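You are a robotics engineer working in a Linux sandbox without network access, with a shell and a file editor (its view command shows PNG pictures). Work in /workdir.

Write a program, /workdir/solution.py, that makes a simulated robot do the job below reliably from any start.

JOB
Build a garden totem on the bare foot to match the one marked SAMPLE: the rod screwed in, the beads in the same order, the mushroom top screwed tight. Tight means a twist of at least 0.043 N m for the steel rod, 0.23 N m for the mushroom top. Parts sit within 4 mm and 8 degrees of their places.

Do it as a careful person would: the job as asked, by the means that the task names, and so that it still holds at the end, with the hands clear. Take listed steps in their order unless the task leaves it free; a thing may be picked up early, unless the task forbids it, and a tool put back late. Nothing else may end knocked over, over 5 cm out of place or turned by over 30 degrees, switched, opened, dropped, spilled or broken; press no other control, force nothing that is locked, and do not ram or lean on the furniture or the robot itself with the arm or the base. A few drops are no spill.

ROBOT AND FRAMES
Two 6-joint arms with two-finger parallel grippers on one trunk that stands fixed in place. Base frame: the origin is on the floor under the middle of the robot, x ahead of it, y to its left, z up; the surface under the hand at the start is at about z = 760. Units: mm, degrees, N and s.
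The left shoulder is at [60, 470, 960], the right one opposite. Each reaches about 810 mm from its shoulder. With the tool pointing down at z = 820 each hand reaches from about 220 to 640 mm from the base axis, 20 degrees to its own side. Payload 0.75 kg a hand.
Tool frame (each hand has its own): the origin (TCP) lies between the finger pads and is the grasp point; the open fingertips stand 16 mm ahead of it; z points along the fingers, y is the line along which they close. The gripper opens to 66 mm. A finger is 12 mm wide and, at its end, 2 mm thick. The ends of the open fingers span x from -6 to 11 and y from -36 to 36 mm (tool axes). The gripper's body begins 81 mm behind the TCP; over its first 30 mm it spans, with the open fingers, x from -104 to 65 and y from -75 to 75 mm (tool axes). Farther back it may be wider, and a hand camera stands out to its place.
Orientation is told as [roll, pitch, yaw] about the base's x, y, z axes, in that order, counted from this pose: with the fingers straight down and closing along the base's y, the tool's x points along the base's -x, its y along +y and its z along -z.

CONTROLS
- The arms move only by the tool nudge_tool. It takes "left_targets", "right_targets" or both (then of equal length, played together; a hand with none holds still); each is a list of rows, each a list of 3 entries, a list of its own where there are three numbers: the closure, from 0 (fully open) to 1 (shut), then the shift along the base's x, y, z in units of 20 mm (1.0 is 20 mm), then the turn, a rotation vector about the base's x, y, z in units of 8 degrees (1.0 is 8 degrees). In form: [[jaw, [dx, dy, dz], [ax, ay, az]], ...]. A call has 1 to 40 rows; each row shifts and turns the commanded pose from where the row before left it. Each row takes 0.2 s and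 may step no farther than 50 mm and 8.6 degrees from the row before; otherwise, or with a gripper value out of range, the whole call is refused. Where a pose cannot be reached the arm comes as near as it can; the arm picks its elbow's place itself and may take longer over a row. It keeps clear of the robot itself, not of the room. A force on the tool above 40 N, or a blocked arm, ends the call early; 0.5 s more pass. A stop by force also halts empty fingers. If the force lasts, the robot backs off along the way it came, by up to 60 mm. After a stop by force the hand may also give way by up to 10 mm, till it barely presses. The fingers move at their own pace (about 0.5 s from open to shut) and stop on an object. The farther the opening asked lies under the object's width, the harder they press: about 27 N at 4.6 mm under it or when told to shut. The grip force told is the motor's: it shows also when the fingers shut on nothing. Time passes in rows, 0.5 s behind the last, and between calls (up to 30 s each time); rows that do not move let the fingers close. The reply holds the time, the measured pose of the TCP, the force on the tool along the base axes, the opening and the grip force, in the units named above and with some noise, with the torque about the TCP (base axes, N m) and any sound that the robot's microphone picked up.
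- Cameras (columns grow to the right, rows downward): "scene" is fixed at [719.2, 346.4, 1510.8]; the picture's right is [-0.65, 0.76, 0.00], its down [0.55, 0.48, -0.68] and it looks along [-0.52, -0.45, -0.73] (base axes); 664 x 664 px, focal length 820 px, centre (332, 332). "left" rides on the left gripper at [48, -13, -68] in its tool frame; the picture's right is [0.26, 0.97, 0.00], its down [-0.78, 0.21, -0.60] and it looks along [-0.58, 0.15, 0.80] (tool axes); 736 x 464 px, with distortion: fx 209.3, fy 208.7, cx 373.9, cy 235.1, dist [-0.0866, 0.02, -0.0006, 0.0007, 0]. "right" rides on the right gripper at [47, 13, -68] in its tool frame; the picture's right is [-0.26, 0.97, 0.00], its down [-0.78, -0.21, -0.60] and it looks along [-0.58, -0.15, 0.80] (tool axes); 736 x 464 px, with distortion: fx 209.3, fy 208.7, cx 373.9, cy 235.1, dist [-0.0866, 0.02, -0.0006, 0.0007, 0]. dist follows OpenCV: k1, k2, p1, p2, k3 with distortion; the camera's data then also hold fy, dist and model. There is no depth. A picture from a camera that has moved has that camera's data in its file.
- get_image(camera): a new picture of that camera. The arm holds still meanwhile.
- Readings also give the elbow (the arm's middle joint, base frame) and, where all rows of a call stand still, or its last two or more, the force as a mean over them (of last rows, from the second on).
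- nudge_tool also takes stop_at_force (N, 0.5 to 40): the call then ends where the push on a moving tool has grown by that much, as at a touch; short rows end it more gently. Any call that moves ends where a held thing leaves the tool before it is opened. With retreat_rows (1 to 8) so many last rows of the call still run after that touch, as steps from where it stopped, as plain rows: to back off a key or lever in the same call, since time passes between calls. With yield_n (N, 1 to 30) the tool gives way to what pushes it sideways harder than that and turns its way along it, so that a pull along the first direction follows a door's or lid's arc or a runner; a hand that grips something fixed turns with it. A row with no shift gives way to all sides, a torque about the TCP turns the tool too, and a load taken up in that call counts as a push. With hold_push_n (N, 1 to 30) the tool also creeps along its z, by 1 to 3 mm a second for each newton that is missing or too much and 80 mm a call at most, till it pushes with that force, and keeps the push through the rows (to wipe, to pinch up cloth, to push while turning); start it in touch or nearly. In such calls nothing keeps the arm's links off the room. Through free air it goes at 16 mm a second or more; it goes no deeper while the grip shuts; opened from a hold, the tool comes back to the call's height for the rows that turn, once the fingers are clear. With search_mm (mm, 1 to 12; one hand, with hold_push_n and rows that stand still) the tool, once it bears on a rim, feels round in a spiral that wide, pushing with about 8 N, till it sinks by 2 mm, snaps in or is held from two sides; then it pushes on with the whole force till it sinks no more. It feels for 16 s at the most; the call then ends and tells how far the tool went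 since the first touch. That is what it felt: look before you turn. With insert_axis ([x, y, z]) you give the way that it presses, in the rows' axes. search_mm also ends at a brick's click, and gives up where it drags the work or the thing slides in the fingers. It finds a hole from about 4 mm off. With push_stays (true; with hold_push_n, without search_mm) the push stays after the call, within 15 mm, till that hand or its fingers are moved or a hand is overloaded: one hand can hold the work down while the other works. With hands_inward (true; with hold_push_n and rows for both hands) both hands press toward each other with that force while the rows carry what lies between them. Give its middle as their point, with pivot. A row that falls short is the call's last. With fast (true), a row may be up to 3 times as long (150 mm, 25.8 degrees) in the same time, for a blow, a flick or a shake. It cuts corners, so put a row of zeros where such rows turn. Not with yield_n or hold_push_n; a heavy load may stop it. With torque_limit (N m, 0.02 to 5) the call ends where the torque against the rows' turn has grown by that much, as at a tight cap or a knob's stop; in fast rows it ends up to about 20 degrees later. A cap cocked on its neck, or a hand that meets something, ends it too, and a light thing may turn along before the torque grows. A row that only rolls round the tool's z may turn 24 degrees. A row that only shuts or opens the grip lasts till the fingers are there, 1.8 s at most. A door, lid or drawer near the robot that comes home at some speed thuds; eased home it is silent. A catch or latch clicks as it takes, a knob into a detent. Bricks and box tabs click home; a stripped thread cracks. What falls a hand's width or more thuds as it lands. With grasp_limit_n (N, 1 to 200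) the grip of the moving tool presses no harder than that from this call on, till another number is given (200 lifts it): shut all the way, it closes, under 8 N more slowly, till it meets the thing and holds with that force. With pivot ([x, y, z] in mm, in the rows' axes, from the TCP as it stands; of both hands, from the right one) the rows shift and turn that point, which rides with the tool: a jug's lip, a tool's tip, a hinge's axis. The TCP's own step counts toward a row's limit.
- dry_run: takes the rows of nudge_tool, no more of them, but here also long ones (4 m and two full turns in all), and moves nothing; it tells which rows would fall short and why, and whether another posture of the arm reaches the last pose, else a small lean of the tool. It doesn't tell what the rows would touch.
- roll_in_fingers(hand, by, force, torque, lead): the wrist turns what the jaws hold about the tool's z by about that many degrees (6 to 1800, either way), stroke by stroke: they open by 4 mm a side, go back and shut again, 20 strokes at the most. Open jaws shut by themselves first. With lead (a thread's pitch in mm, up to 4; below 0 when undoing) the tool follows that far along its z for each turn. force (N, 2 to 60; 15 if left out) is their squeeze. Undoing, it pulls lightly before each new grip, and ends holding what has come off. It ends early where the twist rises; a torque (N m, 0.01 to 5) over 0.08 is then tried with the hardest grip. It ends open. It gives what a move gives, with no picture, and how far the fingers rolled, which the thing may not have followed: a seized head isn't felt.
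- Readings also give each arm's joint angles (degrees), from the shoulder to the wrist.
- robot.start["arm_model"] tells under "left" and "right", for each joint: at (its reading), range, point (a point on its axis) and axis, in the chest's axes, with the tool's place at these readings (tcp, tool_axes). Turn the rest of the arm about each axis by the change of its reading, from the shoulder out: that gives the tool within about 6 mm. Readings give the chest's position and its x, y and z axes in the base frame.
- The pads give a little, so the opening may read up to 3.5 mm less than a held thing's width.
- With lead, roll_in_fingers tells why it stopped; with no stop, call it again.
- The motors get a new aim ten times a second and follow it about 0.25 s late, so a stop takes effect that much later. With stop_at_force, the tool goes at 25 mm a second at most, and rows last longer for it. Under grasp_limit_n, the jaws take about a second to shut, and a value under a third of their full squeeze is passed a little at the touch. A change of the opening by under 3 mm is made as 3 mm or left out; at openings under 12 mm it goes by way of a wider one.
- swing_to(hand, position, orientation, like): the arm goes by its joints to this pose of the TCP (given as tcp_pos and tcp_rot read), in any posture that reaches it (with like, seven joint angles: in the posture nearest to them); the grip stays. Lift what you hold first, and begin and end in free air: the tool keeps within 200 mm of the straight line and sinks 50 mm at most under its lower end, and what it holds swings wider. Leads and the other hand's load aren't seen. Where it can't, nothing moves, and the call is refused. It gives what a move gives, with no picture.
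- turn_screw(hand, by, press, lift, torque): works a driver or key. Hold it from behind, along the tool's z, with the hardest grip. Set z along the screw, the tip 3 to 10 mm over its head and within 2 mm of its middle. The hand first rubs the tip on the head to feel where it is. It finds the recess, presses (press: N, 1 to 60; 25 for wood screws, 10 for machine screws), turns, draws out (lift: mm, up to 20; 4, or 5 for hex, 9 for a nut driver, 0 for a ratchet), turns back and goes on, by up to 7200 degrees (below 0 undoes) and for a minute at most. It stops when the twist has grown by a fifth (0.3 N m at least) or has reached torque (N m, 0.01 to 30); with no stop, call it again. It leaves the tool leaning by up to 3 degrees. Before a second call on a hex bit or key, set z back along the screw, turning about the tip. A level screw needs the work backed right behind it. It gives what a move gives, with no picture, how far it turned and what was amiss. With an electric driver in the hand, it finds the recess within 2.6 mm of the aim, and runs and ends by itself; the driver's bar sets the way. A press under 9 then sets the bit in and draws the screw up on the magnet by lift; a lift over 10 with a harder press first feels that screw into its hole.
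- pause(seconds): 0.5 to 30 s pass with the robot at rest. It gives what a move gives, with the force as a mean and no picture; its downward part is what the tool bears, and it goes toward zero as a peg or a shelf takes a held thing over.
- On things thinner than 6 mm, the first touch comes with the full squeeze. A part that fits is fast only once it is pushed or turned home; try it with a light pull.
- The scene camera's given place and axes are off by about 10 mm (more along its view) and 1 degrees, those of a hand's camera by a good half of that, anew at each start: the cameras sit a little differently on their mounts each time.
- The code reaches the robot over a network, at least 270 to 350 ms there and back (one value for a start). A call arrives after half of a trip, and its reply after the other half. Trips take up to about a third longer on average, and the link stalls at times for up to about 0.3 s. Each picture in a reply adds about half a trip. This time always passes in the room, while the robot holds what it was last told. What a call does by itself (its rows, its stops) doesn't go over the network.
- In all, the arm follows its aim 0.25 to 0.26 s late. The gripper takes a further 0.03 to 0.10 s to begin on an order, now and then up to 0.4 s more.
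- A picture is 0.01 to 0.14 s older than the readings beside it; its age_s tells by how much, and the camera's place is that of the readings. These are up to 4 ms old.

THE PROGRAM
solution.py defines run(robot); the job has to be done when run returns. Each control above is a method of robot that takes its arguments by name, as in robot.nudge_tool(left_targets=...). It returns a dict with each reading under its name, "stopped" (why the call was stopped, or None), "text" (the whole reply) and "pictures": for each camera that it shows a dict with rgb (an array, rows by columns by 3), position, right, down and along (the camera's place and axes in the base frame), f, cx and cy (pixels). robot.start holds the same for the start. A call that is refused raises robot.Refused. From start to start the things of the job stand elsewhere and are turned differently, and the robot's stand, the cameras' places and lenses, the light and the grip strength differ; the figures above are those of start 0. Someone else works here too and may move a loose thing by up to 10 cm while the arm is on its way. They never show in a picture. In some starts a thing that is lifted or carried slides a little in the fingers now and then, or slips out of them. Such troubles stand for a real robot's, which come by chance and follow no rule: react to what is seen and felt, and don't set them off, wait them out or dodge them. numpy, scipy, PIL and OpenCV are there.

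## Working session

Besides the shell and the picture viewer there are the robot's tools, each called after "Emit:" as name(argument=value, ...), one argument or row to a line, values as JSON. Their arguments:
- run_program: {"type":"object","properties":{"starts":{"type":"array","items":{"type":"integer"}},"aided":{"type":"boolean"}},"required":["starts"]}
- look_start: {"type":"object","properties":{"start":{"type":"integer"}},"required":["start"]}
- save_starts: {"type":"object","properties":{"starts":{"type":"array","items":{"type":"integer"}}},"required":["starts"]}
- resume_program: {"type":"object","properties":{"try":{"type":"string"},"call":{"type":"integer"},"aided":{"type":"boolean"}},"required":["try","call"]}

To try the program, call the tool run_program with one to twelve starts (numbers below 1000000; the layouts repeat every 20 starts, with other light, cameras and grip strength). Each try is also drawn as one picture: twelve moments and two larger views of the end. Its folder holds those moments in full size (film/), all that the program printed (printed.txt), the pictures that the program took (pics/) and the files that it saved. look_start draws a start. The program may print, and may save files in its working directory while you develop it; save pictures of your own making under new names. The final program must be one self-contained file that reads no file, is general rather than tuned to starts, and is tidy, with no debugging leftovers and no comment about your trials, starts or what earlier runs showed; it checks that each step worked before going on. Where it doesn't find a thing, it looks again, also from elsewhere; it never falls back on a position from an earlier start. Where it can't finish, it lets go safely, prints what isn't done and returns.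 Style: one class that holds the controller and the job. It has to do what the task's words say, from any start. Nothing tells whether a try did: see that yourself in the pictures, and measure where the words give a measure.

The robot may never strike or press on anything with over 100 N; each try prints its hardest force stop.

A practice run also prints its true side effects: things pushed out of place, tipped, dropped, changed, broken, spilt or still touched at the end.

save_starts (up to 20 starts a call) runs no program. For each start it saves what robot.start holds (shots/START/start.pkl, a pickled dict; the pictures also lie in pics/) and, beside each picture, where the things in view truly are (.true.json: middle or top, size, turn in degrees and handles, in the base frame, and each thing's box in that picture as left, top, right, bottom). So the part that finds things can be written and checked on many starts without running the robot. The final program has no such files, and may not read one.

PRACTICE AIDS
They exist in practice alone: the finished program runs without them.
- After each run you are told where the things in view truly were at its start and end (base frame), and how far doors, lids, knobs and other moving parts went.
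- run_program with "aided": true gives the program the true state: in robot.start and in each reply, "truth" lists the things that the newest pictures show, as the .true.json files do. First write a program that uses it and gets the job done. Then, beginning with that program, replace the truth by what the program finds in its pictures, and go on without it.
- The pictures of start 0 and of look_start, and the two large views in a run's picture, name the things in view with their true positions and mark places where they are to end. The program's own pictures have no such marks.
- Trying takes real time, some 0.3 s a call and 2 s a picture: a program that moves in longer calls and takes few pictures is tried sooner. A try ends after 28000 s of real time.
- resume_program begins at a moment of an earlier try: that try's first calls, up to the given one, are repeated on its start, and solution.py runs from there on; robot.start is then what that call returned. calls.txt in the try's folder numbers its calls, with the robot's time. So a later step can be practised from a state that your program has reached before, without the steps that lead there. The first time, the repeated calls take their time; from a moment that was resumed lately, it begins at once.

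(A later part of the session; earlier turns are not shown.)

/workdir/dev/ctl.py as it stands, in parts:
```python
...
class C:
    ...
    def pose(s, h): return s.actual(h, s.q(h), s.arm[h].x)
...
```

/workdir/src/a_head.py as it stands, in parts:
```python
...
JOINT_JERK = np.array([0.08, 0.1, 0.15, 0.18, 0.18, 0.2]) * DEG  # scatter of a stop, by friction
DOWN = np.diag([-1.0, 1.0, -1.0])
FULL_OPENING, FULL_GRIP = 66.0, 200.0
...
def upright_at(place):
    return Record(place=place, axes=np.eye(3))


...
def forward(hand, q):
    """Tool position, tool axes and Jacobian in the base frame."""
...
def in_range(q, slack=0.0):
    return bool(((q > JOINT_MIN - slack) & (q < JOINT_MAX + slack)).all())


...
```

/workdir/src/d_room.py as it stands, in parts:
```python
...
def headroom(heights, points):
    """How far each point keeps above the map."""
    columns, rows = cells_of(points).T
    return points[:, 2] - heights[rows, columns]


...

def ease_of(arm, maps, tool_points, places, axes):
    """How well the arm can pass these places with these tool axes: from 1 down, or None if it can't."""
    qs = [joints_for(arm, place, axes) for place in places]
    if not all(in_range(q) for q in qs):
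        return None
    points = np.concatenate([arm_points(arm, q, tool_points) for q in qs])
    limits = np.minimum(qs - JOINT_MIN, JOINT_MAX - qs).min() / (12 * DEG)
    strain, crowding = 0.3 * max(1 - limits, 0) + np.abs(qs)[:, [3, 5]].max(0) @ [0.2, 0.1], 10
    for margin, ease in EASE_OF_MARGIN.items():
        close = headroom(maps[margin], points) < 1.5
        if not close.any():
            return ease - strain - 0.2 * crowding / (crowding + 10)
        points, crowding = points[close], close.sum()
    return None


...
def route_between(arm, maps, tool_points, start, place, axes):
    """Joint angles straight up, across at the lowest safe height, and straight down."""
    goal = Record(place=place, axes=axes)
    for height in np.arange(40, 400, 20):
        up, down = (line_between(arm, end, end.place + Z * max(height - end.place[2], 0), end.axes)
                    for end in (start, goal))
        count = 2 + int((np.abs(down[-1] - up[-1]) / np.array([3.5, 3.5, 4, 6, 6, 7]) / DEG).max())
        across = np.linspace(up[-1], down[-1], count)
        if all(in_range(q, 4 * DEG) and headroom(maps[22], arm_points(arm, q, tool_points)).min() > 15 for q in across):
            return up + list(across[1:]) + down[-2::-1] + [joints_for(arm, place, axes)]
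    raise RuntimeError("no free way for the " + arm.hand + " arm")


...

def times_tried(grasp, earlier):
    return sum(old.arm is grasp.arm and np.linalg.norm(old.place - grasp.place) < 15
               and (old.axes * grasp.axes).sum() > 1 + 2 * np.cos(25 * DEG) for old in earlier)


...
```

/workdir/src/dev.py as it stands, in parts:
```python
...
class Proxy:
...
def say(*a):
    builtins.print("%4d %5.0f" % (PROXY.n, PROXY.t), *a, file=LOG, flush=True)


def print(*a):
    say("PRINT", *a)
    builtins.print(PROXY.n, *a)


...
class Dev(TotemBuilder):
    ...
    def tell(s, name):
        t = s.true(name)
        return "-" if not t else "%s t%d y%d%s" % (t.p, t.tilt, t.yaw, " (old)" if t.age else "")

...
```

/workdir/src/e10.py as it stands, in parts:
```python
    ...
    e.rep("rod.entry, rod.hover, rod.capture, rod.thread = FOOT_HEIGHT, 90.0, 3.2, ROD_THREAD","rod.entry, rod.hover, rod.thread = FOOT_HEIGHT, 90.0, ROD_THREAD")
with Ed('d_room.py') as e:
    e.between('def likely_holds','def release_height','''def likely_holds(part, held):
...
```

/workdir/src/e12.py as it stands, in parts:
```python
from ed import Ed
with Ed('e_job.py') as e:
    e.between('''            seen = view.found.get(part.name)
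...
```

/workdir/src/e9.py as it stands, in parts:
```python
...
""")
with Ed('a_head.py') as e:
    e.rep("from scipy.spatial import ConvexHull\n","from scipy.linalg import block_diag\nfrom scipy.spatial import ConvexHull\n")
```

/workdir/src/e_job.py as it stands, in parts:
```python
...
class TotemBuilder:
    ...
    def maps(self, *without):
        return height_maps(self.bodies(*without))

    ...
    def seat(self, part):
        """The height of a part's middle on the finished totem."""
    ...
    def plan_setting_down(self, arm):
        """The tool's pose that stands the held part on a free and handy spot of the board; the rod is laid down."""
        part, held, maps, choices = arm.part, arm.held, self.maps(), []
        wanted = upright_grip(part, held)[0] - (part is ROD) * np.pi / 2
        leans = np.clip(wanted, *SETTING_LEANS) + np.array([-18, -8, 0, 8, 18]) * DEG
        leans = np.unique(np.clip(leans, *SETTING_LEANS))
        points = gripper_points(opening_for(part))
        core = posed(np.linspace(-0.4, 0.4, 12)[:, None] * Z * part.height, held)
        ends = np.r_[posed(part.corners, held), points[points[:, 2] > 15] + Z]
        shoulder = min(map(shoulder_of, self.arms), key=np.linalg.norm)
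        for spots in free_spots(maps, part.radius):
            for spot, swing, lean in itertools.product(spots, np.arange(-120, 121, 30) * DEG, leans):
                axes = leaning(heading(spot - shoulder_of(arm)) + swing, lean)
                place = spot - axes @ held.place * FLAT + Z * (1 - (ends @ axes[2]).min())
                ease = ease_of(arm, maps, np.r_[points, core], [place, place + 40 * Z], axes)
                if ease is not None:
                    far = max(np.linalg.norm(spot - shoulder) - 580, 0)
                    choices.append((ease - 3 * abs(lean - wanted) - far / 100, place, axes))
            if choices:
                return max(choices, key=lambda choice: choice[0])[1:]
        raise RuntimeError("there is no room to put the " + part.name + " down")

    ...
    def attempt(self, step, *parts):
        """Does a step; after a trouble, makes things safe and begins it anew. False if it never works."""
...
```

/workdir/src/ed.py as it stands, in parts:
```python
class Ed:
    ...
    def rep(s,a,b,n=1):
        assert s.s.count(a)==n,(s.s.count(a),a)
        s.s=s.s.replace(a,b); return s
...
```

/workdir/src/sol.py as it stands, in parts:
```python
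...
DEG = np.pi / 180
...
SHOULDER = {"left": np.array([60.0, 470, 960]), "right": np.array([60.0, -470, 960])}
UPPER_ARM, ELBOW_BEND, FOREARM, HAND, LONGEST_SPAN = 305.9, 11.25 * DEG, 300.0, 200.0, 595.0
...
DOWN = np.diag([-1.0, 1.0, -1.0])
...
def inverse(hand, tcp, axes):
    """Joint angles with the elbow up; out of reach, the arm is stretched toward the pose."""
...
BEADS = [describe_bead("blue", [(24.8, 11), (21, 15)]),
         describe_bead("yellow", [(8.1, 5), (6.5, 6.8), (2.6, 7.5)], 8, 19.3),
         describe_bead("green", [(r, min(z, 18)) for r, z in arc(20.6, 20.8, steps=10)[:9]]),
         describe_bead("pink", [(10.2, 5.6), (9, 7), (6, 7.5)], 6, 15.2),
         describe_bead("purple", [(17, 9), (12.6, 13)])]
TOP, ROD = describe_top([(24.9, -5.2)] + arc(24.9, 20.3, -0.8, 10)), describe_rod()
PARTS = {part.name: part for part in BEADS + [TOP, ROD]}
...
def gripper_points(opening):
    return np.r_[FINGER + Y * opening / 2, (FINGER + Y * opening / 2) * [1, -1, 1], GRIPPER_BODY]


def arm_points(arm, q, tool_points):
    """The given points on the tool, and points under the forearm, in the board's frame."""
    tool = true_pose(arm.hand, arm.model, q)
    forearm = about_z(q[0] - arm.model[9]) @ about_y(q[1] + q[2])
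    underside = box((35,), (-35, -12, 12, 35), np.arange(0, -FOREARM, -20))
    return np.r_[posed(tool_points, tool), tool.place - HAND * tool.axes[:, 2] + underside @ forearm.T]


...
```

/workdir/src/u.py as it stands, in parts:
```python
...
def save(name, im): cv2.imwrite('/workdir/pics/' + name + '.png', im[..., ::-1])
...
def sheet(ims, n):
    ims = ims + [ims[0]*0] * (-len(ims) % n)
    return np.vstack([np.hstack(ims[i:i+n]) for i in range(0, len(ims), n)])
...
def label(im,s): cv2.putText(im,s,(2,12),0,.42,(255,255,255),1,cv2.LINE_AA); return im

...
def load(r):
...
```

```bash
cd /workdir/src; cat p7.py; cat t57.py; cat u.py; cat dev.py; cat ed.py
```

```text
def run(robot):
    import pickle
    rng = np.random.default_rng(1); out = []
    for i in range(420):
        hand = ("left", "right")[i % 2]
        tcp, axes0 = read_pose(robot.start, hand)
        for _ in range(10000):
            p = np.array([rng.uniform(180, 400), rng.uniform(-480, 480), 1090.0])
            toward = heading(p - SHOULDER[hand]); lean = rng.uniform(-50, 60) * DEG
            axes = leaning(toward + rng.uniform(-125, 125) * DEG, lean) @ about_z(rng.choice([0, 0, 0, rng.uniform(-0.5, 0.5)]))
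            qs = [inverse(hand, p - Z * d, axes) for d in (0, 150, 312)]
            w = p - HAND * axes[:, 2]
            if all(in_range(q, -3 * DEG) for q in qs) and min(w[0], p[0] + 20) < 270: break
        rows = [[0.0, ((p - tcp) / 20).tolist(), (turn_vector(axes @ axes0.T) / (8 * DEG)).tolist()]] + [[0.0, [0, 0, -0.4], [0, 0, 0]]] * 39
        try: text = robot.dry_run(**{hand + "_targets": rows})["text"]
        except robot.Refused as e: text = "REFUSED " + str(e)
        out.append((hand, p, axes, text))
    pickle.dump(out, open("dry.pkl", "wb"))
    for o in out[:6]: print(o[3][:300])
from u import *
import re,collections
D=pickle.load(open('/workdir/runs/039_start3/dry.pkl','rb'))
print(collections.Counter(re.sub(r'[-\d.]+','N',re.sub(r'row [\d, ]+ \(','(',o[3]))[:110] for o in D).most_common(12))
S=[]
for hand,p,axes,t in D:
    m=re.search(r"\(row (\d+): ([^;]*); short by ([\d.]+)",t)
    if m and 'body' in m[2] and int(m[1])>1: S.append((hand,p-Z*(8*(int(m[1])-1)-min(float(m[3]),8)),axes,True))
    elif not m and 'every' in t: S.append((hand,p-Z*312,axes,False))
print(len(S),sum(s[3] for s in S))
pickle.dump(S,open('body.pkl','wb'))
for hand,p,axes,hit in S[:90]:
    if hit: print(hand,p.round(),'wrist',(p-HAND*axes[:,2]).round(),'z',axes[:,2],'x',axes[:,0],(inverse(hand,p,axes)/DEG).round())
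from sol import *
import pickle, json, glob, time
np.set_printoptions(suppress=True, linewidth=200, precision=2)
def save(name, im): cv2.imwrite('/workdir/pics/' + name + '.png', im[..., ::-1])
def draw(view, sets, box=None, k=3):
    im = np.clip(view.rgb, 0, 255).astype(np.uint8)
    x0, y0, x1, y1 = box or (0, 0, im.shape[1], im.shape[0])
    im = cv2.copyMakeBorder(im, 300, 300, 300, 300, cv2.BORDER_CONSTANT)
    im = cv2.resize(im[y0+300:y1+300, x0+300:x1+300], None, fx=k, fy=k, interpolation=cv2.INTER_CUBIC)
    for pts, col in zip(sets, [(0,255,255),(255,0,255),(255,255,255),(0,0,0)]*9):
        for p in pts:
            if np.abs(p).max()<2000: cv2.circle(im, (int(((p[0] - x0 + .5) * k - .5) * 16), int(((p[1] - y0 + .5) * k - .5) * 16)), 16, col, -1, cv2.LINE_AA, 4)
    return im
def sheet(ims, n):
    ims = ims + [ims[0]*0] * (-len(ims) % n)
    return np.vstack([np.hstack(ims[i:i+n]) for i in range(0, len(ims), n)])
def shot(i):
    s = pickle.load(open('/workdir/shots/%d/start.pkl' % i, 'rb')); T = {}
    for f in glob.glob('/workdir/shots/%d/pics/*.true.json' % i):
        for t in json.load(open(f))['things']: T[t['name']] = t
    return s, list(T.values())
NAMES = {'blue bead':'blue','yellow bead':'yellow','green bead':'green','pink bead':'pink','purple bead':'purple','mushroom top':'top','steel rod':'rod'}
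def board_of(truth):
    f = [t for t in truth if 'totem board' in t['name']][0]; B = about_z(np.radians(f['yaw'] + 90))
    return np.array(f['centre']) * FLAT + B @ [30, 0, 0] + 770 * Z, B
def things(truth, o, B): return {NAMES[t['name']]: Record(p=(np.array(t['centre']) - o) @ B, tilt=t['tilt'], yaw=t['yaw']) for t in truth if t['name'] in NAMES}
def views():
    V=[]
    for d in pickle.load(open('/workdir/src/views.pkl','rb')):
        v=make_view(d['pic']); p,R=d['tool']; v=placed(v,p+R@d['mount'][0],R@d['mount'][1]); v.white=measure_white(v)
        v.tool=d['tool']; v.opening=d['opening']; v.force=d['force']; v.tag='%s/%d'%(d['run'],d['i']); v.parts=things(d['truth'],d['o'],d['B']); v.B=d['B']
        if v.white is None: v.white=V[-1].white
        V.append(v)
    return V
def start_views():
    V=[]
    for i in range(20):
        s,T=shot(i); o,B=board_of(T)
        for h in SHOULDER:
            v=relative(make_view(s['pictures'][h]),o,B); v.white=measure_white(v)
            if v.white is None: continue
            x,m=search_board(v)
            x,C,q=fit_board(v,BOARD,x,np.diag(np.r_[[15]*3,[.06]*3,.7,.7,.02]**2))
            if q>.35:
                w=shifted(v,x); p,R=read_pose(s,h); m=relative(make_view(s['pictures'][h]),p,R); m=find_mount(m,66)
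                Rt=w.axes@m.axes.T; w.tool=(w.eye-Rt@m.eye,Rt); w.opening=66; w.force=0; w.tag='shot%d%s'%(i,h[0]); w.parts=things(T,o,B); w.B=B; V.append(w)
    return V
K=dict(zip(['blue','yellow','green','pink','purple','top'],BEADS+[TOP]))
def prep(v): sort_colours(v); return v
def all_views(): return [prep(v) for v in views()+pickle.load(open('/workdir/src/sviews.pkl','rb'))]
def tilt_of(A): return np.degrees(np.arccos(np.clip(A[2,2],-1,1)))
def show_fit(v,part,f,size=300):
    e=outline(part.solids,relative(v,f.place,f.axes),4); c=project(v,f.place); r=int(36/np.linalg.norm(f.place-v.eye)*209*1.2)
    k=max(1,int(round(size/2/r))); b=(int(c[0])-r,int(c[1])-r,int(c[0])+r,int(c[1])+r)
    return cv2.resize(draw(v,[e.pixels],b,k),(size,size))
def label(im,s): cv2.putText(im,s,(2,12),0,.42,(255,255,255),1,cv2.LINE_AA); return im

def run_views(pattern, want=None):
    out=[]
    for d in sorted(glob.glob('/workdir/runs/'+pattern)):
        try: V=pickle.load(open(d+'/views.pkl','rb'))[0]
        except Exception: continue
        for r in V:
            r=Record(**r); r.dir=d; r.tag=d.split('/')[-1].replace('_start','/')+':%d'%r.n
            if want is None or want(r): out.append(r)
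    return out
PICS={}
def load(r):
    if r.dir not in PICS:
        V=pickle.load(open(r.dir+'/views.pkl','rb'))[0]; F=sorted([f for f in glob.glob(r.dir+'/pics/*.png')],key=lambda f:int(f.split('/')[-1].split('_')[0]))
        PICS[r.dir]=dict(zip([v['n'] for v in V][::-1],F[::-1]))
    f=PICS[r.dir][r.n]; assert r.hand in f,(f,r.tag)
    v=Record(eye=r.eye,axes=r.axes,focal=r.lens[0],middle=r.lens[1],dist=r.lens[2],rgb=cv2.imread(f)[...,::-1].astype(np.float32),white=r.white,quality=r.quality,tag=r.tag)
    tool=Record(**r.tool); v.tool=tool; v.carried=[posed(c,tool) for c in finger_corners(r.opening,-45.)]
    sort_colours(v); return v


# ---- development layer: logging only ----
import pickle, time, traceback, builtins
np.set_printoptions(suppress=True, linewidth=250, precision=1)
LOG = open("log.txt", "w")
STATE = None


class Proxy:
    def __init__(s, robot):
        s.r, s.n, s.truth, s.t, s.start, s.Refused, s.pics = robot, 0, {}, 0.0, robot.start, robot.Refused, 0
        s.note(robot.start)

    def note(s, r):
        for t in r.get("truth", []):
            s.truth[t["name"]] = dict(t, n=s.n)
        s.t = r.get("t", s.t)

    def __getattr__(s, name):
        def call(**kw):
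            r = getattr(s.r, name)(**kw)
            s.n += 1
            s.note(r)
            ex = [l for l in r["text"].split("\n") if not l.startswith(("left_", "right_", "chest", "t:", "taken", "left joints", "right joints", "truth", "stops so far"))]
            if ex:
                say("   #", ex)
            return r
        return call


def say(*a):
    builtins.print("%4d %5.0f" % (PROXY.n, PROXY.t), *a, file=LOG, flush=True)


def print(*a):
    say("PRINT", *a)
    builtins.print(PROXY.n, *a)


def brief(x):
    if isinstance(x, Record):
        if hasattr(x, "name"): return x.name
        if hasattr(x, "hand"): return x.hand
        if hasattr(x, "rgb"): return "view"
        if hasattr(x, "sweep"): return "plan(%s %d)" % (x.arm.hand, x.angle / DEG)
        if hasattr(x, "place"): return "pose(%s z%s%s)" % (x.place, x.axes[:, 2].round(2).tolist(), " q%.2f" % x.quality if hasattr(x, "quality") else "")
        return "rec"
    if isinstance(x, np.ndarray): return str(x) if x.ndim == 1 else "M"
    if isinstance(x, tuple): return "(" + ", ".join(map(brief, x)) + ")"
    if isinstance(x, (float, np.floating)): return "%.2f" % x
    return str(x)


class Dev(TotemBuilder):
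    views = []

    def frame(s):
        T = s.robot.truth
        if "totem board" not in T: return None
        if not hasattr(s, "fr"):
            f = T["totem board"]; B = about_z(np.radians(f["yaw"] + 90))
            s.fr = np.array(f["centre"]) * FLAT + B @ [30, 0, 0] + 770 * Z, B
        return s.fr

    def true(s, name):
        t = s.robot.truth.get(name); fr = s.frame()
        return None if not (t and fr) else Record(p=(np.array(t["centre"]) - fr[0]) @ fr[1], tilt=t.get("tilt", 0), yaw=t.get("yaw", 0), age=s.robot.n - t["n"])

    def tell(s, name):
        t = s.true(name)
        return "-" if not t else "%s t%d y%d%s" % (t.p, t.tilt, t.yaw, " (old)" if t.age else "")

    def look(s, arm):
        t0 = time.process_time(); v = super().look(arm); tool = s.tool(arm)
        out = []
        for name, pose in v.found.items():
            t = s.true(name)
            out.append("%s %s t%d/%s q%.2f" % (name[:2], pose.place - t.p if t else pose.place, np.arccos(min(1, pose.axes[2, 2])) / DEG, t.tilt if t else "?", getattr(pose, 'quality', 1)))
        say("  look", arm.hand, "q%.2f" % v.quality, "at", tool.place, "dq", arm.model[:6] / DEG, "foot", s.foot[:2], "cpu %.1f" % (time.process_time() - t0), "|", "; ".join(out))
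        if arm.part:
            say("     held", arm.part.name, "est", posed(arm.held.place, tool), "t%d" % (np.arccos(abs((tool.axes @ arm.held.axes)[2, 2])) / DEG), "true", s.tell(arm.part.name), "foot", s.tell("bare totem foot"), "w", s.reading(arm, "grip_width"))
        s.views.append(dict(n=s.robot.n, hand=arm.hand, eye=v.eye, axes=v.axes, white=v.white, quality=v.quality, tool=vars(tool), mount=(arm.mount.eye, arm.mount.axes), lens=(v.focal, v.middle, v.dist),
                            opening=float(s.reading(arm, "grip_width")), part=arm.part and arm.part.name, held=arm.part and vars(arm.held), built=list(s.built), foot=s.foot,
                            truth={k: vars(s.true(k)) for k in s.robot.truth if s.true(k)}, poses={k: vars(p) for k, p in s.poses.items()}))
        return v

    def check_hold(s, arm):
        before = arm.held; r = super().check_hold(arm)
        if arm.held is not before:
            say("     hold changed", brief(before), "->", brief(arm.held), "est", posed(arm.held.place, s.tool(arm)))
        return r

    def check_length(s, arm, axes):
        before = arm.held; r = super().check_length(arm, axes)
        say("     length felt", arm.held.place - before.place)
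        return r

    def stroke(s, plan, part, height, force, push, **k):
        y0 = s.true(part.name); r = super().stroke(plan, part, height, force, push, **k); y1 = s.true(part.name)
        say("  stroke h%.1f f%d" % (height, force), r, "Tz %.2f" % s.tz, "turn", y0 and round((y0.yaw - y1.yaw + 30) % 360 - 30), s.tell(part.name), "foot", s.tell("bare totem foot"), "Fz", s.fz)
        return r

    def sweep(s, plan, orientations, height, **k):
        super().sweep(plan, orientations, height, **k)
        if k: s.fz, s.tz = s.reading(plan.arm, "wrist_force"), s.reading(plan.arm, "wrist_torque")[2]

    def plan_grasp(s, part, pose):
        g = super().plan_grasp(part, pose)
        say("  grasp", part.name, g.arm.hand, "pose", brief(pose), "true", s.tell(part.name), "q", joints_for(g.arm, g.place, g.axes) / DEG, "lean %d" % (upright_grip(part, pinched(pose, g))[0] / DEG), "lack %.1f ease %.1f" % (g.lack, g.ease))
        return g

    def sink(s, arm, place, axes, depths):
        s.shorts = []; inner = s.slide
        def slide(a, p, *r, **k):
            inner(a, p, *r, **k); s.shorts.append("%.1f/%d" % (s.tool(a).place[2] - p[2], s.reading(a, "wrist_force")[2]))
        s.slide = slide
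        try: super().sink(arm, place, axes, depths)
        finally: del s.slide; say("     sink", *s.shorts)

    def touch_down(s, arm, axes, depth):
        r = super().touch_down(arm, axes, depth)
        say("  touch got %.1f" % r, "end", posed(lower_end(arm.part, arm.held), s.tool(arm)), "true", s.tell(arm.part.name), "foot", s.tell("bare totem foot"))
        return r

    def set_jaws(s, arm, opening, force=FULL_GRIP):
        super().set_jaws(arm, opening, force)

    def attempt(s, step, *parts):
        s.saved[s.robot.n] = pickle.dumps(dict(arms=[{**vars(a), "part": a.part and a.part.name, "mount": Record(**{**vars(a.mount), "rgb": None})} for a in s.arms], poses=s.poses, built=s.built, foot=s.foot,
                                               last_spots=s.last_spots, order=[b.name for b in s.order or []], fr=s.frame()))
        say("== STEP", step.__name__, *map(brief, parts))
        return super().attempt(step, *parts)


def traced(name):
    inner = getattr(Dev, name)
    def outer(s, *a, **k):
        try:
            r = inner(s, *a, **k)
        except Exception as e:
            say(" ", name, *map(brief, a), "RAISED", e); raise
        part = next((x for x in a if isinstance(x, Record) and hasattr(x, "name")), None)
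        say(" ", name, *map(brief, a), "->", brief(r), "| true " + s.tell(part.name) if part else "")
        return r
    outer.__name__ = name
    setattr(Dev, name, outer)


for _name in ("approach", "pick_up", "height_on_totem", "set_down", "let_go", "spare_thread", "begin_strokes", "recover", "lock_on", "view_spot"):
    traced(_name)


def run(robot):
    global PROXY
    PROXY = Proxy(robot)
    b = Dev.__new__(Dev) if STATE else Dev(PROXY); b.saved = {}
    try:
        if STATE:
            st = pickle.loads(STATE[0]); PROXY.n = STATE[1]; b.robot, b.reply, b.arms = PROXY, PROXY.start, [Record(), Record()]
            for a, d in zip(b.arms, st.pop("arms")):
                vars(a).update(d); a.part = a.part and PARTS[a.part]; a.command = None
            vars(b).update(st); b.order = [PARTS[n] for n in b.order]
            steps = b.steps; b.steps = lambda: itertools.islice(steps(), STATE[2], None)
        b.build()
        say("END", *[(n, b.tell(n)) for n in PARTS])
    except Exception:
        say(traceback.format_exc()); builtins.print(traceback.format_exc()[-600:])
    finally:
        pickle.dump((b.views, b.saved), open("views.pkl", "wb"))
class Ed:
    def __init__(s,f): s.f='/workdir/src/'+f; s.s=open(s.f).read()
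    def rep(s,a,b,n=1):
        assert s.s.count(a)==n,(s.s.count(a),a)
        s.s=s.s.replace(a,b); return s
    def between(s,a,b,new):
        i=s.s.index(a); j=s.s.index(b,i) if b else len(s.s)
        s.s=s.s[:i]+new+s.s[j:]; return s
    def __enter__(s): return s
    def __exit__(s,t,*a):
        if t is None: open(s.f,'w').write(s.s)
```

View /workdir/start0/pics/000_scene.png

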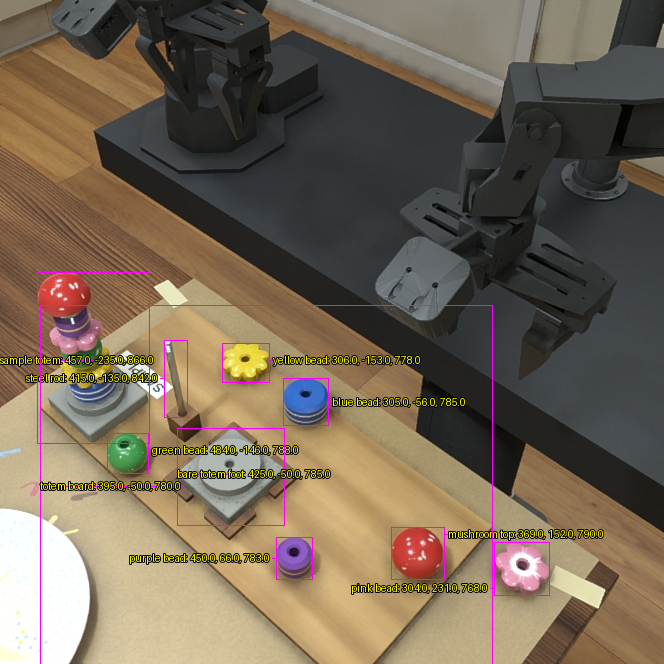

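```bash
cd /workdir/src; cat > t58.py <<'E'
from u import *
S=pickle.load(open('body.pkl','rb'))
G=gripper_points(66)
def pts(hand,p,axes):
    arm=Record(hand=hand,model=np.zeros(10)); return arm_points(arm,inverse(hand,p,axes),G)
P=[pts(*s[:3]) for s in S]; hit=np.array([s[3] for s in S])
def dist(P,xf,zt):
    a=P[:,0]-xf; b=P[:,2]-zt
    d=np.where((a>0)&(b>0),np.hypot(a,b),np.maximum(a,b)); return d.min(),d.argmin()
best=[]
for xf in range(120,200,5):
    for zt in range(770,860,5):
        d=np.array([dist(p,xf,zt)[0] for p in P])
        m=np.median(d[hit]); best.append((np.mean(np.minimum(abs(d[hit]-m),25))+np.mean(np.clip(m-d[~hit],0,25)),xf,zt,m))
for b in sorted(best)[:6]: print(np.round(b,1))
_,xf,zt,m=sorted(best)[0]
D=[dist(p,xf,zt) for p in P]; d=np.array([x[0] for x in D])
print(np.percentile(d[hit],[0,5,25,50,75,90,95,100]),np.percentile(d[~hit],[0,2,5,25,50]))
for i in np.argsort(-d*hit)[:40]:
    hand,p,axes,_=S[i]; k=D[i][1]
    print('%.0f'%d[i],hand,p.round(),'wrist',(p-HAND*axes[:,2]).round(),'z',axes[:,2],'x',axes[:,0],'pt',G[k].round() if k<len(G) else 'fore')
E
python3 t58.py
```

```text
[  1.9 180.  835.   -5. ]
[  1.9 185.  840.  -10. ]
[  1.9 190.  845.  -15. ]
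[  1.9 195.  850.  -20. ]
[  1.9 175.  830.   -0. ]
[  2.  180.  830.   -1.9]
[-17.23  -9.51  -6.67  -5.03  -3.84  -3.16  -2.76   0.31] [-11.87  -6.98  -4.42   4.73  16.68]
0 right [ 232. -466.  810.] wrist [ 255. -588.  967.] z [-0.11  0.61 -0.78] x [0.33 0.77 0.55] pt [-18. -52. -25.]
-7 right [247. -34. 778.] wrist [ 249. -154.  938.] z [-0.01  0.6  -0.8 ] x [ 0.01 -0.8  -0.6 ] pt [ 20.  75. -74.]
15 right [234. -15. 778.] wrist [283. -41. 970.] z [-0.24  0.13 -0.96] x [ 0.85 -0.45 -0.27] pt [-26.  60. -45.]
-0 left [282. 149. 778.] wrist [187. 174. 952.] z [ 0.48 -0.13 -0.87] x [-0.84  0.22 -0.49] pt [ 60. -24. -95.]
16 right [ 216. -348.  778.] wrist [ 304. -357.  958.] z [-0.44  0.04 -0.9 ] x [-0.89  0.09  0.44] pt [ 10. -35.  16.]
19 left [262. 170. 778.] wrist [267. 163. 978.] z [-0.03  0.04 -1.  ] x [-0.61  0.79  0.04] pt [ 28. -60. -45.]
44 right [ 328. -110.  778.] wrist [228. -67. 946.] z [ 0.5  -0.21 -0.84] x [-0.77  0.33 -0.54] pt [ 60. -24. -95.]
52 left [327. 152. 778.] wrist [247. 161. 961.] z [ 0.4  -0.05 -0.91] x [-0.91  0.11 -0.4 ] pt [ 60. -24. -95.]
19 left [247. 382. 778.] wrist [311. 496. 929.] z [-0.32 -0.57 -0.75] x [ 0.37  0.66 -0.66] pt [-26. -60. -45.]
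16 left [232. 106. 778.] wrist [260.  99. 976.] z [-0.14  0.04 -0.99] x [-0.96  0.24  0.15] pt [ 28. -60. -45.]
2 right [ 254. -301.  778.] wrist [ 228. -252.  970.] z [ 0.13 -0.25 -0.96] x [-0.45  0.85 -0.28] pt [ 23. -60. -63.]
-0 left [272.   8. 778.] wrist [196.  80. 949.] z [ 0.38 -0.36 -0.85] x [-0.62  0.59 -0.52] pt [ 20. -75. -74.]
15 right [ 296. -238.  778.] wrist [ 204. -197.  951.] z [ 0.46 -0.21 -0.86] x [-0.79  0.36 -0.5 ] pt [ 60. -24. -95.]
7 left [250. 345. 778.] wrist [251. 347. 978.] z [-0.   -0.01 -1.  ] x [ 0.6   0.8  -0.01] pt [-26. -60. -45.]
8 right [ 272. -101.  778.] wrist [ 226. -141.  969.] z [ 0.23  0.2  -0.95] x [-0.84 -0.45 -0.3 ] pt [ 65.  24. -82.]
3 left [206. 187. 778.] wrist [267. 197. 968.] z [-0.31 -0.05 -0.95] x [-0.94 -0.16  0.31] pt [ 28.  60. -45.]
33 left [309. 416. 778.] wrist [269. 267. 906.] z [ 0.2   0.74 -0.64] x [-0.17 -0.62 -0.77] pt [  24.   75. -100.]
1 right [ 225. -130.  778.] wrist [ 278. -166.  968.] z [-0.26  0.18 -0.95] x [-0.79  0.53  0.32] pt [ 28. -60. -45.]
10 right [ 273. -329.  778.] wrist [ 252. -193.  923.] z [ 0.1  -0.68 -0.73] x [-0.43  0.63 -0.65] pt [ 20. -75. -74.]
19 right [ 242. -340.  778.] wrist [ 319. -463.  915.] z [-0.38  0.62 -0.69] x [-0.36  0.58  0.73] pt [ 28. -60. -45.]
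16 right [ 295. -339.  778.] wrist [ 238. -244.  944.] z [ 0.28 -0.48 -0.83] x [-0.43  0.71 -0.55] pt [ 23. -75. -91.]
30 right [288. -39. 778.] wrist [268. -70. 975.] z [ 0.1   0.15 -0.98] x [-0.54 -0.82 -0.19] pt [ 20.  75. -74.]
60 left [337. 181. 778.] wrist [252. 194. 958.] z [ 0.43 -0.06 -0.9 ] x [-0.89  0.13 -0.43] pt [ 60. -24. -95.]
20 left [329. 227. 778.] wrist [195. 185. 920.] z [ 0.67  0.21 -0.71] x [-0.65 -0.3  -0.7 ] pt [  39.   39. -141.]
13 left [228.  33. 778.] wrist [314. 100. 946.] z [-0.43 -0.33 -0.84] x [ 0.66  0.51 -0.55] pt [-26. -60. -45.]
30 right [245. 131. 778.] wrist [331.  -6. 896.] z [-0.43  0.68 -0.59] x [ 0.65 -0.22 -0.73] pt [-26.  60. -45.]
20 left [359. 155. 778.] wrist [209. 213. 897.] z [ 0.75 -0.29 -0.59] x [-0.55  0.21 -0.8 ] pt [  39.  -39. -181.]
41 left [301. 141. 778.] wrist [256.  61. 956.] z [ 0.22  0.4  -0.89] x [-0.7  -0.57 -0.43] pt [ 21.  75. -83.]
20 right [ 246. -301.  778.] wrist [ 314. -409.  932.] z [-0.34  0.54 -0.77] x [ 0.41 -0.65 -0.64] pt [-26.  60. -45.]
23 right [ 367. -154.  778.] wrist [ 241. -126.  930.] z [ 0.63 -0.14 -0.76] x [ 0.74 -0.17  0.65] pt [-114.   25. -117.]
6 right [ 204. -216.  778.] wrist [ 254. -231.  971.] z [-0.25  0.08 -0.97] x [ 0.97 -0.05 -0.25] pt [-26.  60. -45.]
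72 right [ 365. -174.  778.] wrist [ 247. -175.  939.] z [ 0.59  0.01 -0.81] x [-0.8   0.12 -0.59] pt [  39.  -39. -154.]
-3 left [301. 360. 778.] wrist [226. 274. 942.] z [ 0.37  0.43 -0.82] x [0.53 0.62 0.57] pt [-114.  -25. -117.]
75 left [365. 126. 778.] wrist [261.  76. 941.] z [ 0.52  0.25 -0.82] x [-0.74 -0.35 -0.58] pt [  39.   39. -141.]
5 left [245. 119. 778.] wrist [267. 158. 973.] z [-0.11 -0.19 -0.98] x [ 0.47  0.86 -0.22] pt [-26. -60. -45.]
25 right [ 341. -382.  778.] wrist [ 230. -278.  908.] z [ 0.55 -0.52 -0.65] x [ 0.47 -0.44  0.76] pt [-114.   25. -117.]
41 left [242. 268. 778.] wrist [321. 282. 961.] z [-0.39 -0.07 -0.92] x [-0.9  -0.15  0.4 ] pt [10. 35. 16.]
-2 right [ 256. -364.  778.] wrist [ 209. -279.  953.] z [ 0.24 -0.42 -0.87] x [-0.43  0.76 -0.48] pt [ 20. -75. -74.]
17 left [294. 306. 778.] wrist [254. 182. 930.] z [ 0.2   0.62 -0.76] x [0.24 0.72 0.65] pt [ -26.  -75. -100.]
-12 right [ 263. -176.  778.] wrist [ 183. -139.  958.] z [ 0.4  -0.18 -0.9 ] x [-0.81  0.38 -0.44] pt [ 65. -24. -82.]
```

```bash
cd /workdir/src; cat >> t58.py <<'E'
print('----')
for hand in SHOULDER:
  for p in ([304,-6,839.],[304,-6,815.]):
    p=np.array(p); axes=Rotation.from_euler('xyz',[-3,44,147],degrees=True).as_matrix()@DOWN
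    Q=pts(hand,p,axes); d,k=dist(Q,175,830); print(hand,p,d,G[k] if k<len(G) else 'fore',Q[k],(inverse(hand,p,axes)/DEG).round(), p-HAND*axes[:,2])
d=np.array([dist(p,175,830)[0] for p in P]); print(np.percentile(d[hit],[0,5,25,50,75,90,95,100]),np.percentile(d[~hit],[0,2,5,25,50]))
E
python3 t58.py | sed -n '/----/,$p'; ls /workdir/runs/037_start1003; grep -n -i "body" -r /workdir/runs/037_start100*/calls.txt | head -20; tail -30 /workdir/runs/037_start1003/calls.txt | cut -c1-400
```

```text
----
left [304.  -6. 839.] 4.057973227956381 [-104.   25.  -95.] [170.44  45.04 834.06] [-73.  31. 101.  68.  32.  83.] [181.94  60.79 982.67]
left [304.  -6. 815.] -14.037224346344942 [-110.67   25.   -109.67] [157.47  52.54 815.96] [-73.  34. 102.  74.  31.  77.] [181.94  60.79 958.67]
right [304.  -6. 839.] 4.057973227956381 [-104.   25.  -95.] [170.44  45.04 834.06] [ 77.  51.  63. -42.  83. -59.] [181.94  60.79 982.67]
right [304.  -6. 815.] -14.037224346344942 [-110.67   25.   -109.67] [157.47  52.54 815.96] [ 77.  53.  63. -43.  81. -58.] [181.94  60.79 958.67]
[-12.23  -4.51  -1.67  -0.03   1.19   1.92   2.24   7.  ] [-6.87 -1.98  0.58 10.02 22.66]
calls.txt
film
film.png
pics
printed.txt
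solution.py
269 508.9 s swing_to
270 510.6 s nudge_tool
271 512.1 s nudge_tool
272 513.2 s swing_to
273 514.9 s nudge_tool
274 516.5 s nudge_tool
275 517.5 s swing_to
276 519.2 s nudge_tool
277 520.8 s nudge_tool
278 521.9 s swing_to
279 523.8 s nudge_tool
280 525.4 s nudge_tool
281 526.5 s swing_to
282 528.1 s nudge_tool
283 529.6 s nudge_tool
284 530.7 s swing_to
285 532.4 s nudge_tool
286 533.9 s nudge_tool
287 535.0 s swing_to
288 536.7 s nudge_tool
289 538.4 s nudge_tool
290 539.4 s swing_to
291 541.0 s nudge_tool
292 542.6 s nudge_tool
293 543.7 s swing_to
294 545.4 s nudge_tool
295 547.2 s nudge_tool
296 548.3 s swing_to
297 550.0 s nudge_tool
298 551.5 s nudge_tool
```

```bash
cd /workdir/runs/037_start1000; cat printed.txt; ls pics | tail -50 | tr '\n' ' '; grep -n get_image calls.txt | tail -48 | tr '\n' ';'
```

```text
Trouble: stopped in row 4 (left hand): the held thing left the tool; the commanded pose is now the measured one
Trouble: stopped in row 6 (left hand): the held thing left the tool; the commanded pose is now the measured one
Trouble: stopped in row 6 (right hand): the held thing left the tool; the commanded pose is now the measured one
Trouble: stopped in row 5 (left hand): the held thing left the tool; the commanded pose is now the measured one
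Trouble: the mushroom top doesn't keep still
Trouble: the mushroom top doesn't keep still
Trouble: the mushroom top doesn't keep still
Trouble: the mushroom top doesn't keep still
Not done: setting the top on the rod, screwing the top tight
551_left.json 551_left.png 555_left.json 555_left.png 557_left.json 557_left.png 561_left.json 561_left.png 566_left.json 566_left.png 569_left.json 569_left.png 571_left.json 571_left.png 574_left.json 574_left.png 577_left.json 577_left.png 579_left.json 579_left.png 584_left.json 584_left.png 588_left.json 588_left.png 590_left.json 590_left.png 592_left.json 592_left.png 595_left.json 595_left.png 597_left.json 597_left.png 601_left.json 601_left.png 605_left.json 605_left.png 608_left.json 608_left.png 611_left.json 611_left.png 614_left.json 614_left.png 617_left.json 617_left.png 619_left.json 619_left.png 621_left.json 621_left.png 624_left.json 624_left.png 421:421 693.6 s get_image;429:429 708.0 s get_image;433:433 720.0 s get_image;435:435 722.5 s get_image;440:440 728.6 s get_image;447:447 740.6 s get_image;449:449 744.7 s get_image;452:452 750.2 s get_image;454:454 753.9 s get_image;457:457 759.4 s get_image;459:459 762.9 s get_image;462:462 768.2 s get_image;464:464 770.7 s get_image;467:467 779.0 s get_image;470:470 788.2 s get_image;472:472 792.5 s get_image;475:475 798.8 s get_image;477:477 801.3 s get_image;481:481 808.5 s get_image;484:484 817.4 s get_image;488:488 833.9 s get_image;491:491 845.0 s get_image;494:494 852.0 s get_image;497:497 859.6 s get_image;501:501 873.6 s get_image;503:503 876.1 s get_image;507:507 890.3 s get_image;511:511 900.9 s get_image;514:514 908.2 s get_image;516:516 910.7 s get_image;519:519 921.1 s get_image;522:522 927.6 s get_image;524:524 930.1 s get_image;528:528 944.2 s get_image;532:532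 958.0 s get_image;534:534 960.5 s get_image;536:536 966.5 s get_image;539:539 972.0 s get_image;541:541 974.5 s get_image;545:545 982.1 s get_image;548:548 991.7 s get_image;551:551 998.0 s get_image;554:554 1003.2 s get_image;557:557 1012.0 s get_image;560:560 1023.0 s get_image;562:562 1025.4 s get_image;564:564 1031.6 s get_image;567:567 1037.0 s get_image;
```

View /workdir/runs/037_start1000/film.png

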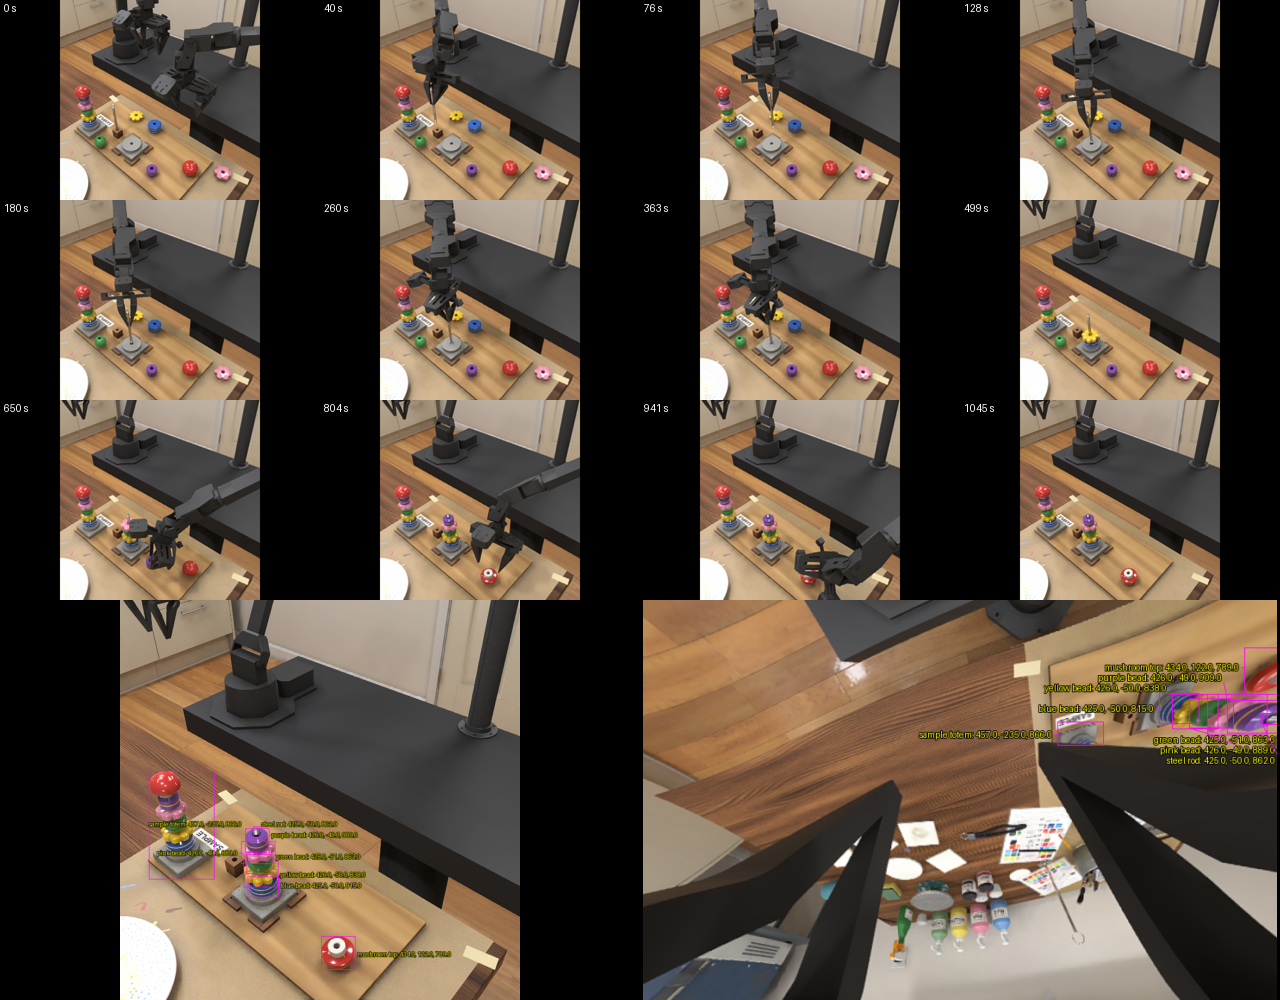

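```bash
cd /workdir/src; cat > t59.py <<'E'
from u import *
F=sorted(glob.glob('/workdir/runs/037_start1000/pics/*.png'),key=lambda f:int(f.split('/')[-1].split('_')[0]))[-36:]
ims=[label(cv2.resize(cv2.imread(f)[...,::-1].copy(),(368,232)),f.split('/')[-1]) for f in F[:20]]
save('a',sheet(ims,4))
E
python3 t59.py; sed -n 452,492p /workdir/runs/037_start1000/calls.txt | tr '\n' ';'
```

```text
452 750.2 s get_image;453 753.6 s nudge_tool;454 753.9 s get_image;455 756.1 s nudge_tool;456 759.1 s nudge_tool;457 759.4 s get_image;458 762.6 s nudge_tool;459 762.9 s get_image;460 765.0 s nudge_tool;461 767.9 s nudge_tool;462 768.2 s get_image;463 770.4 s nudge_tool;464 770.7 s get_image;465 772.2 s nudge_tool;466 778.7 s nudge_tool;467 779.0 s get_image;468 781.2 s nudge_tool;469 787.9 s nudge_tool;470 788.2 s get_image;471 792.2 s nudge_tool;472 792.5 s get_image;473 794.7 s nudge_tool;474 798.5 s nudge_tool;475 798.8 s get_image;476 801.0 s nudge_tool;477 801.3 s get_image;478 802.7 s nudge_tool;479 804.5 s nudge_tool;480 808.2 s nudge_tool;481 808.5 s get_image;482 810.0 s nudge_tool;483 817.0 s nudge_tool;484 817.4 s get_image;485 819.5 s nudge_tool;486 827.3 s nudge_tool;487 833.5 s nudge_tool;488 833.9 s get_image;489 840.7 s nudge_tool;490 844.7 s nudge_tool;491 845.0 s get_image;492 847.1 s nudge_tool;
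```

View /workdir/pics/a.png

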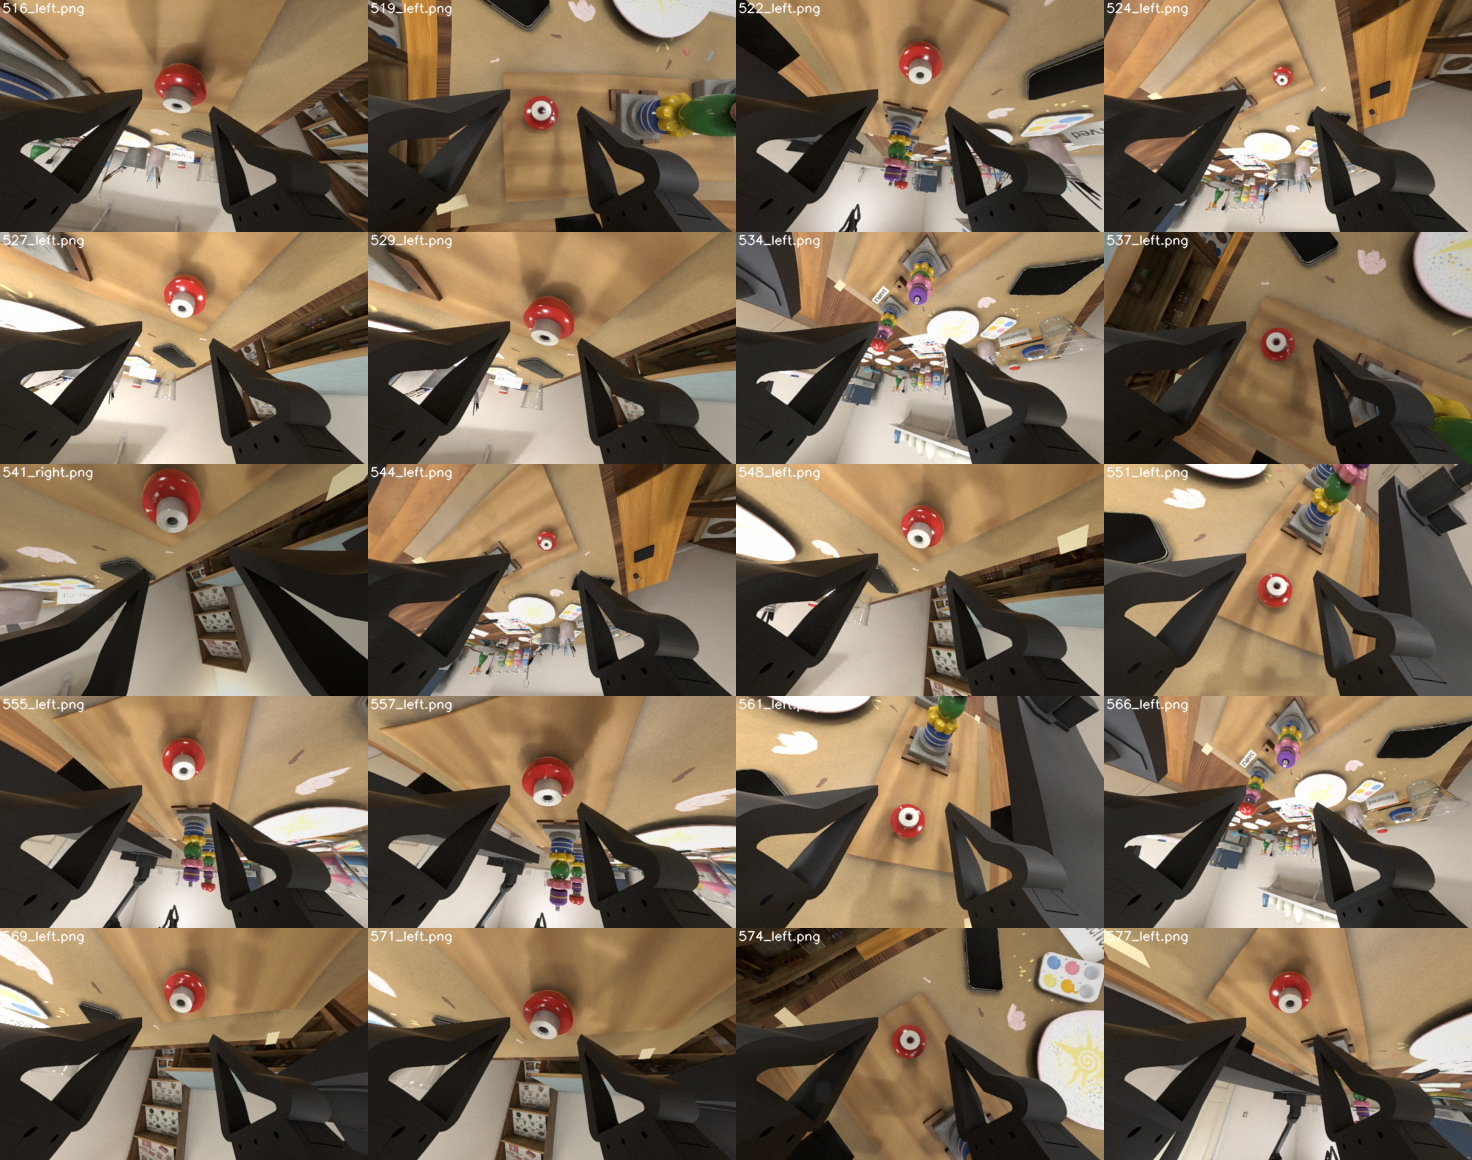

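```bash
cd /workdir/src; mkdir -p keep/v037; cp [a-e]_*.py keep/v037/; cat > e13.py <<'E'
from ed import Ed
with Ed('a_head.py') as e:
    e.rep('''DOWN = np.diag''','''SHELF_EDGE = np.array([180.0, 835])  # x and z of the front edge of the shelf that bears the arms
DOWN = np.diag''')
with Ed('d_room.py') as e:
    e.rep('''def ease_of(arm,''','''def feasible(arm, q, tool_points, slack=0.0):
    """Whether the joints are within their range and the tool keeps off the robot's shelf."""
    tcp, axes, _ = forward(arm.hand, q)
    return in_range(q, slack) and bool(((tcp + tool_points @ axes.T)[:, ::2] > SHELF_EDGE).any(1).all())


def ease_of(arm,''')
    e.rep("    if not all(in_range(q) for q in qs):","    if not all(feasible(arm, q, tool_points) for q in qs):")
    e.rep('''        if all(in_range(q, 4 * DEG) and headroom(maps[22], arm_points(arm, q, tool_points)).min() > 15 for q in across):
''','''        if all(feasible(arm, q, tool_points, 4 * DEG) and headroom(maps[22], arm_points(arm, q, tool_points)).min() > 15
               for q in across):
''')
    e.rep('''def times_tried(grasp, earlier):
    return sum(old.arm is grasp.arm and np.linalg.norm(old.place - grasp.place) < 15
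               and (old.axes * grasp.axes).sum() > 1 + 2 * np.cos(25 * DEG) for old in earlier)
''','''def times_tried(pose, earlier):
    return sum(old.arm is pose.arm and np.linalg.norm(old.place - pose.place) < 15
               and (old.axes * pose.axes).sum() > 1 + 2 * np.cos(25 * DEG) for old in earlier)
''')
with Ed('e_job.py') as e:
    e.rep('''                    far = max(np.linalg.norm(spot - shoulder) - 580, 0)
                    choices.append((ease - 3 * abs(lean - wanted) - far / 100, place, axes))
            if choices:
                return max(choices, key=lambda choice: choice[0])[1:]
''','''                    pose, far = Record(arm=arm, place=place, axes=axes), max(np.linalg.norm(spot - shoulder) - 580, 0)
                    choices.append((ease - 3 * abs(lean - wanted) - far / 100 - times_tried(pose, self.tried), pose))
            if choices:
                self.tried.append(max(choices, key=lambda choice: choice[0])[1])
                return self.tried[-1].place, self.tried[-1].axes
''')
E
python3 e13.py; cat p5.py; cat > p8.py <<'E'


def run(robot):
    global PROXY
    PROXY = Proxy(robot)
    PROXY.nudge_tool(left_targets=[[0.0, [0, 0, 0], [0, 0, 0]]] * 3, right_targets=[[0.0, [0, 0, 0], [0, 0, 0]]] * 3)
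    pics = {h: PROXY.get_image(camera=h) for h in SHOULDER}
    PROXY.start = dict(pics["right"], pictures={h: pics[h]["pictures"][h] for h in SHOULDER})
    b = Dev(PROXY); b.saved = {}
    try:
        b.built = [ROD.name] + [x.name for x in BEADS]; b.poses = {}
        b.attempt(b.find_board); b.attempt(b.read_sample)
        for part in [ROD] + b.order: b.poses[part.name] = upright_at(Z * b.seat(part))
        b.attempt(b.add, TOP) and b.attempt(b.tighten_top)
        b.attempt(b.withdraw)
        say("END", *[(n, b.tell(n)) for n in PARTS])
    except Exception:
        say(traceback.format_exc()); builtins.print(traceback.format_exc()[-600:])
    finally:
        pickle.dump((b.views, b.saved), open("views.pkl", "wb"))
E
python3 mk.py dev.py p8.py; tail -3 /workdir/runs/037_start1000/calls.txt
```

```text
# experiment: let parts fall just after lifting, then recover
_pick = Dev.pick_up
CHANCE, DROPPED = None, set()
def pick_up(s, part):
    global CHANCE
    CHANCE = CHANCE or np.random.default_rng(int(abs(s.robot.start["left_tcp_pos"][0] * 1000 + s.robot.start["right_tcp_pos"][2] * 10)))
    arm = _pick(s, part)
    if part is ROD or part.name in DROPPED or (part is not TOP and CHANCE.random() < 0.4): return arm
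    DROPPED.add(part.name); tool = s.tool(arm); more = CHANCE.uniform(0, 35)
    s.slide(arm, tool.place + Z * more, tool.axes, 10, free=False)
    say("DROP", part.name, "more %d" % more)
    s.set_jaws(arm, 2 * part.radius + 4)
    raise RuntimeError("test drop")
Dev.pick_up = pick_up
568 1038.4 s nudge_tool
569 1040.2 s nudge_tool
570 1044.5 s nudge_tool
```

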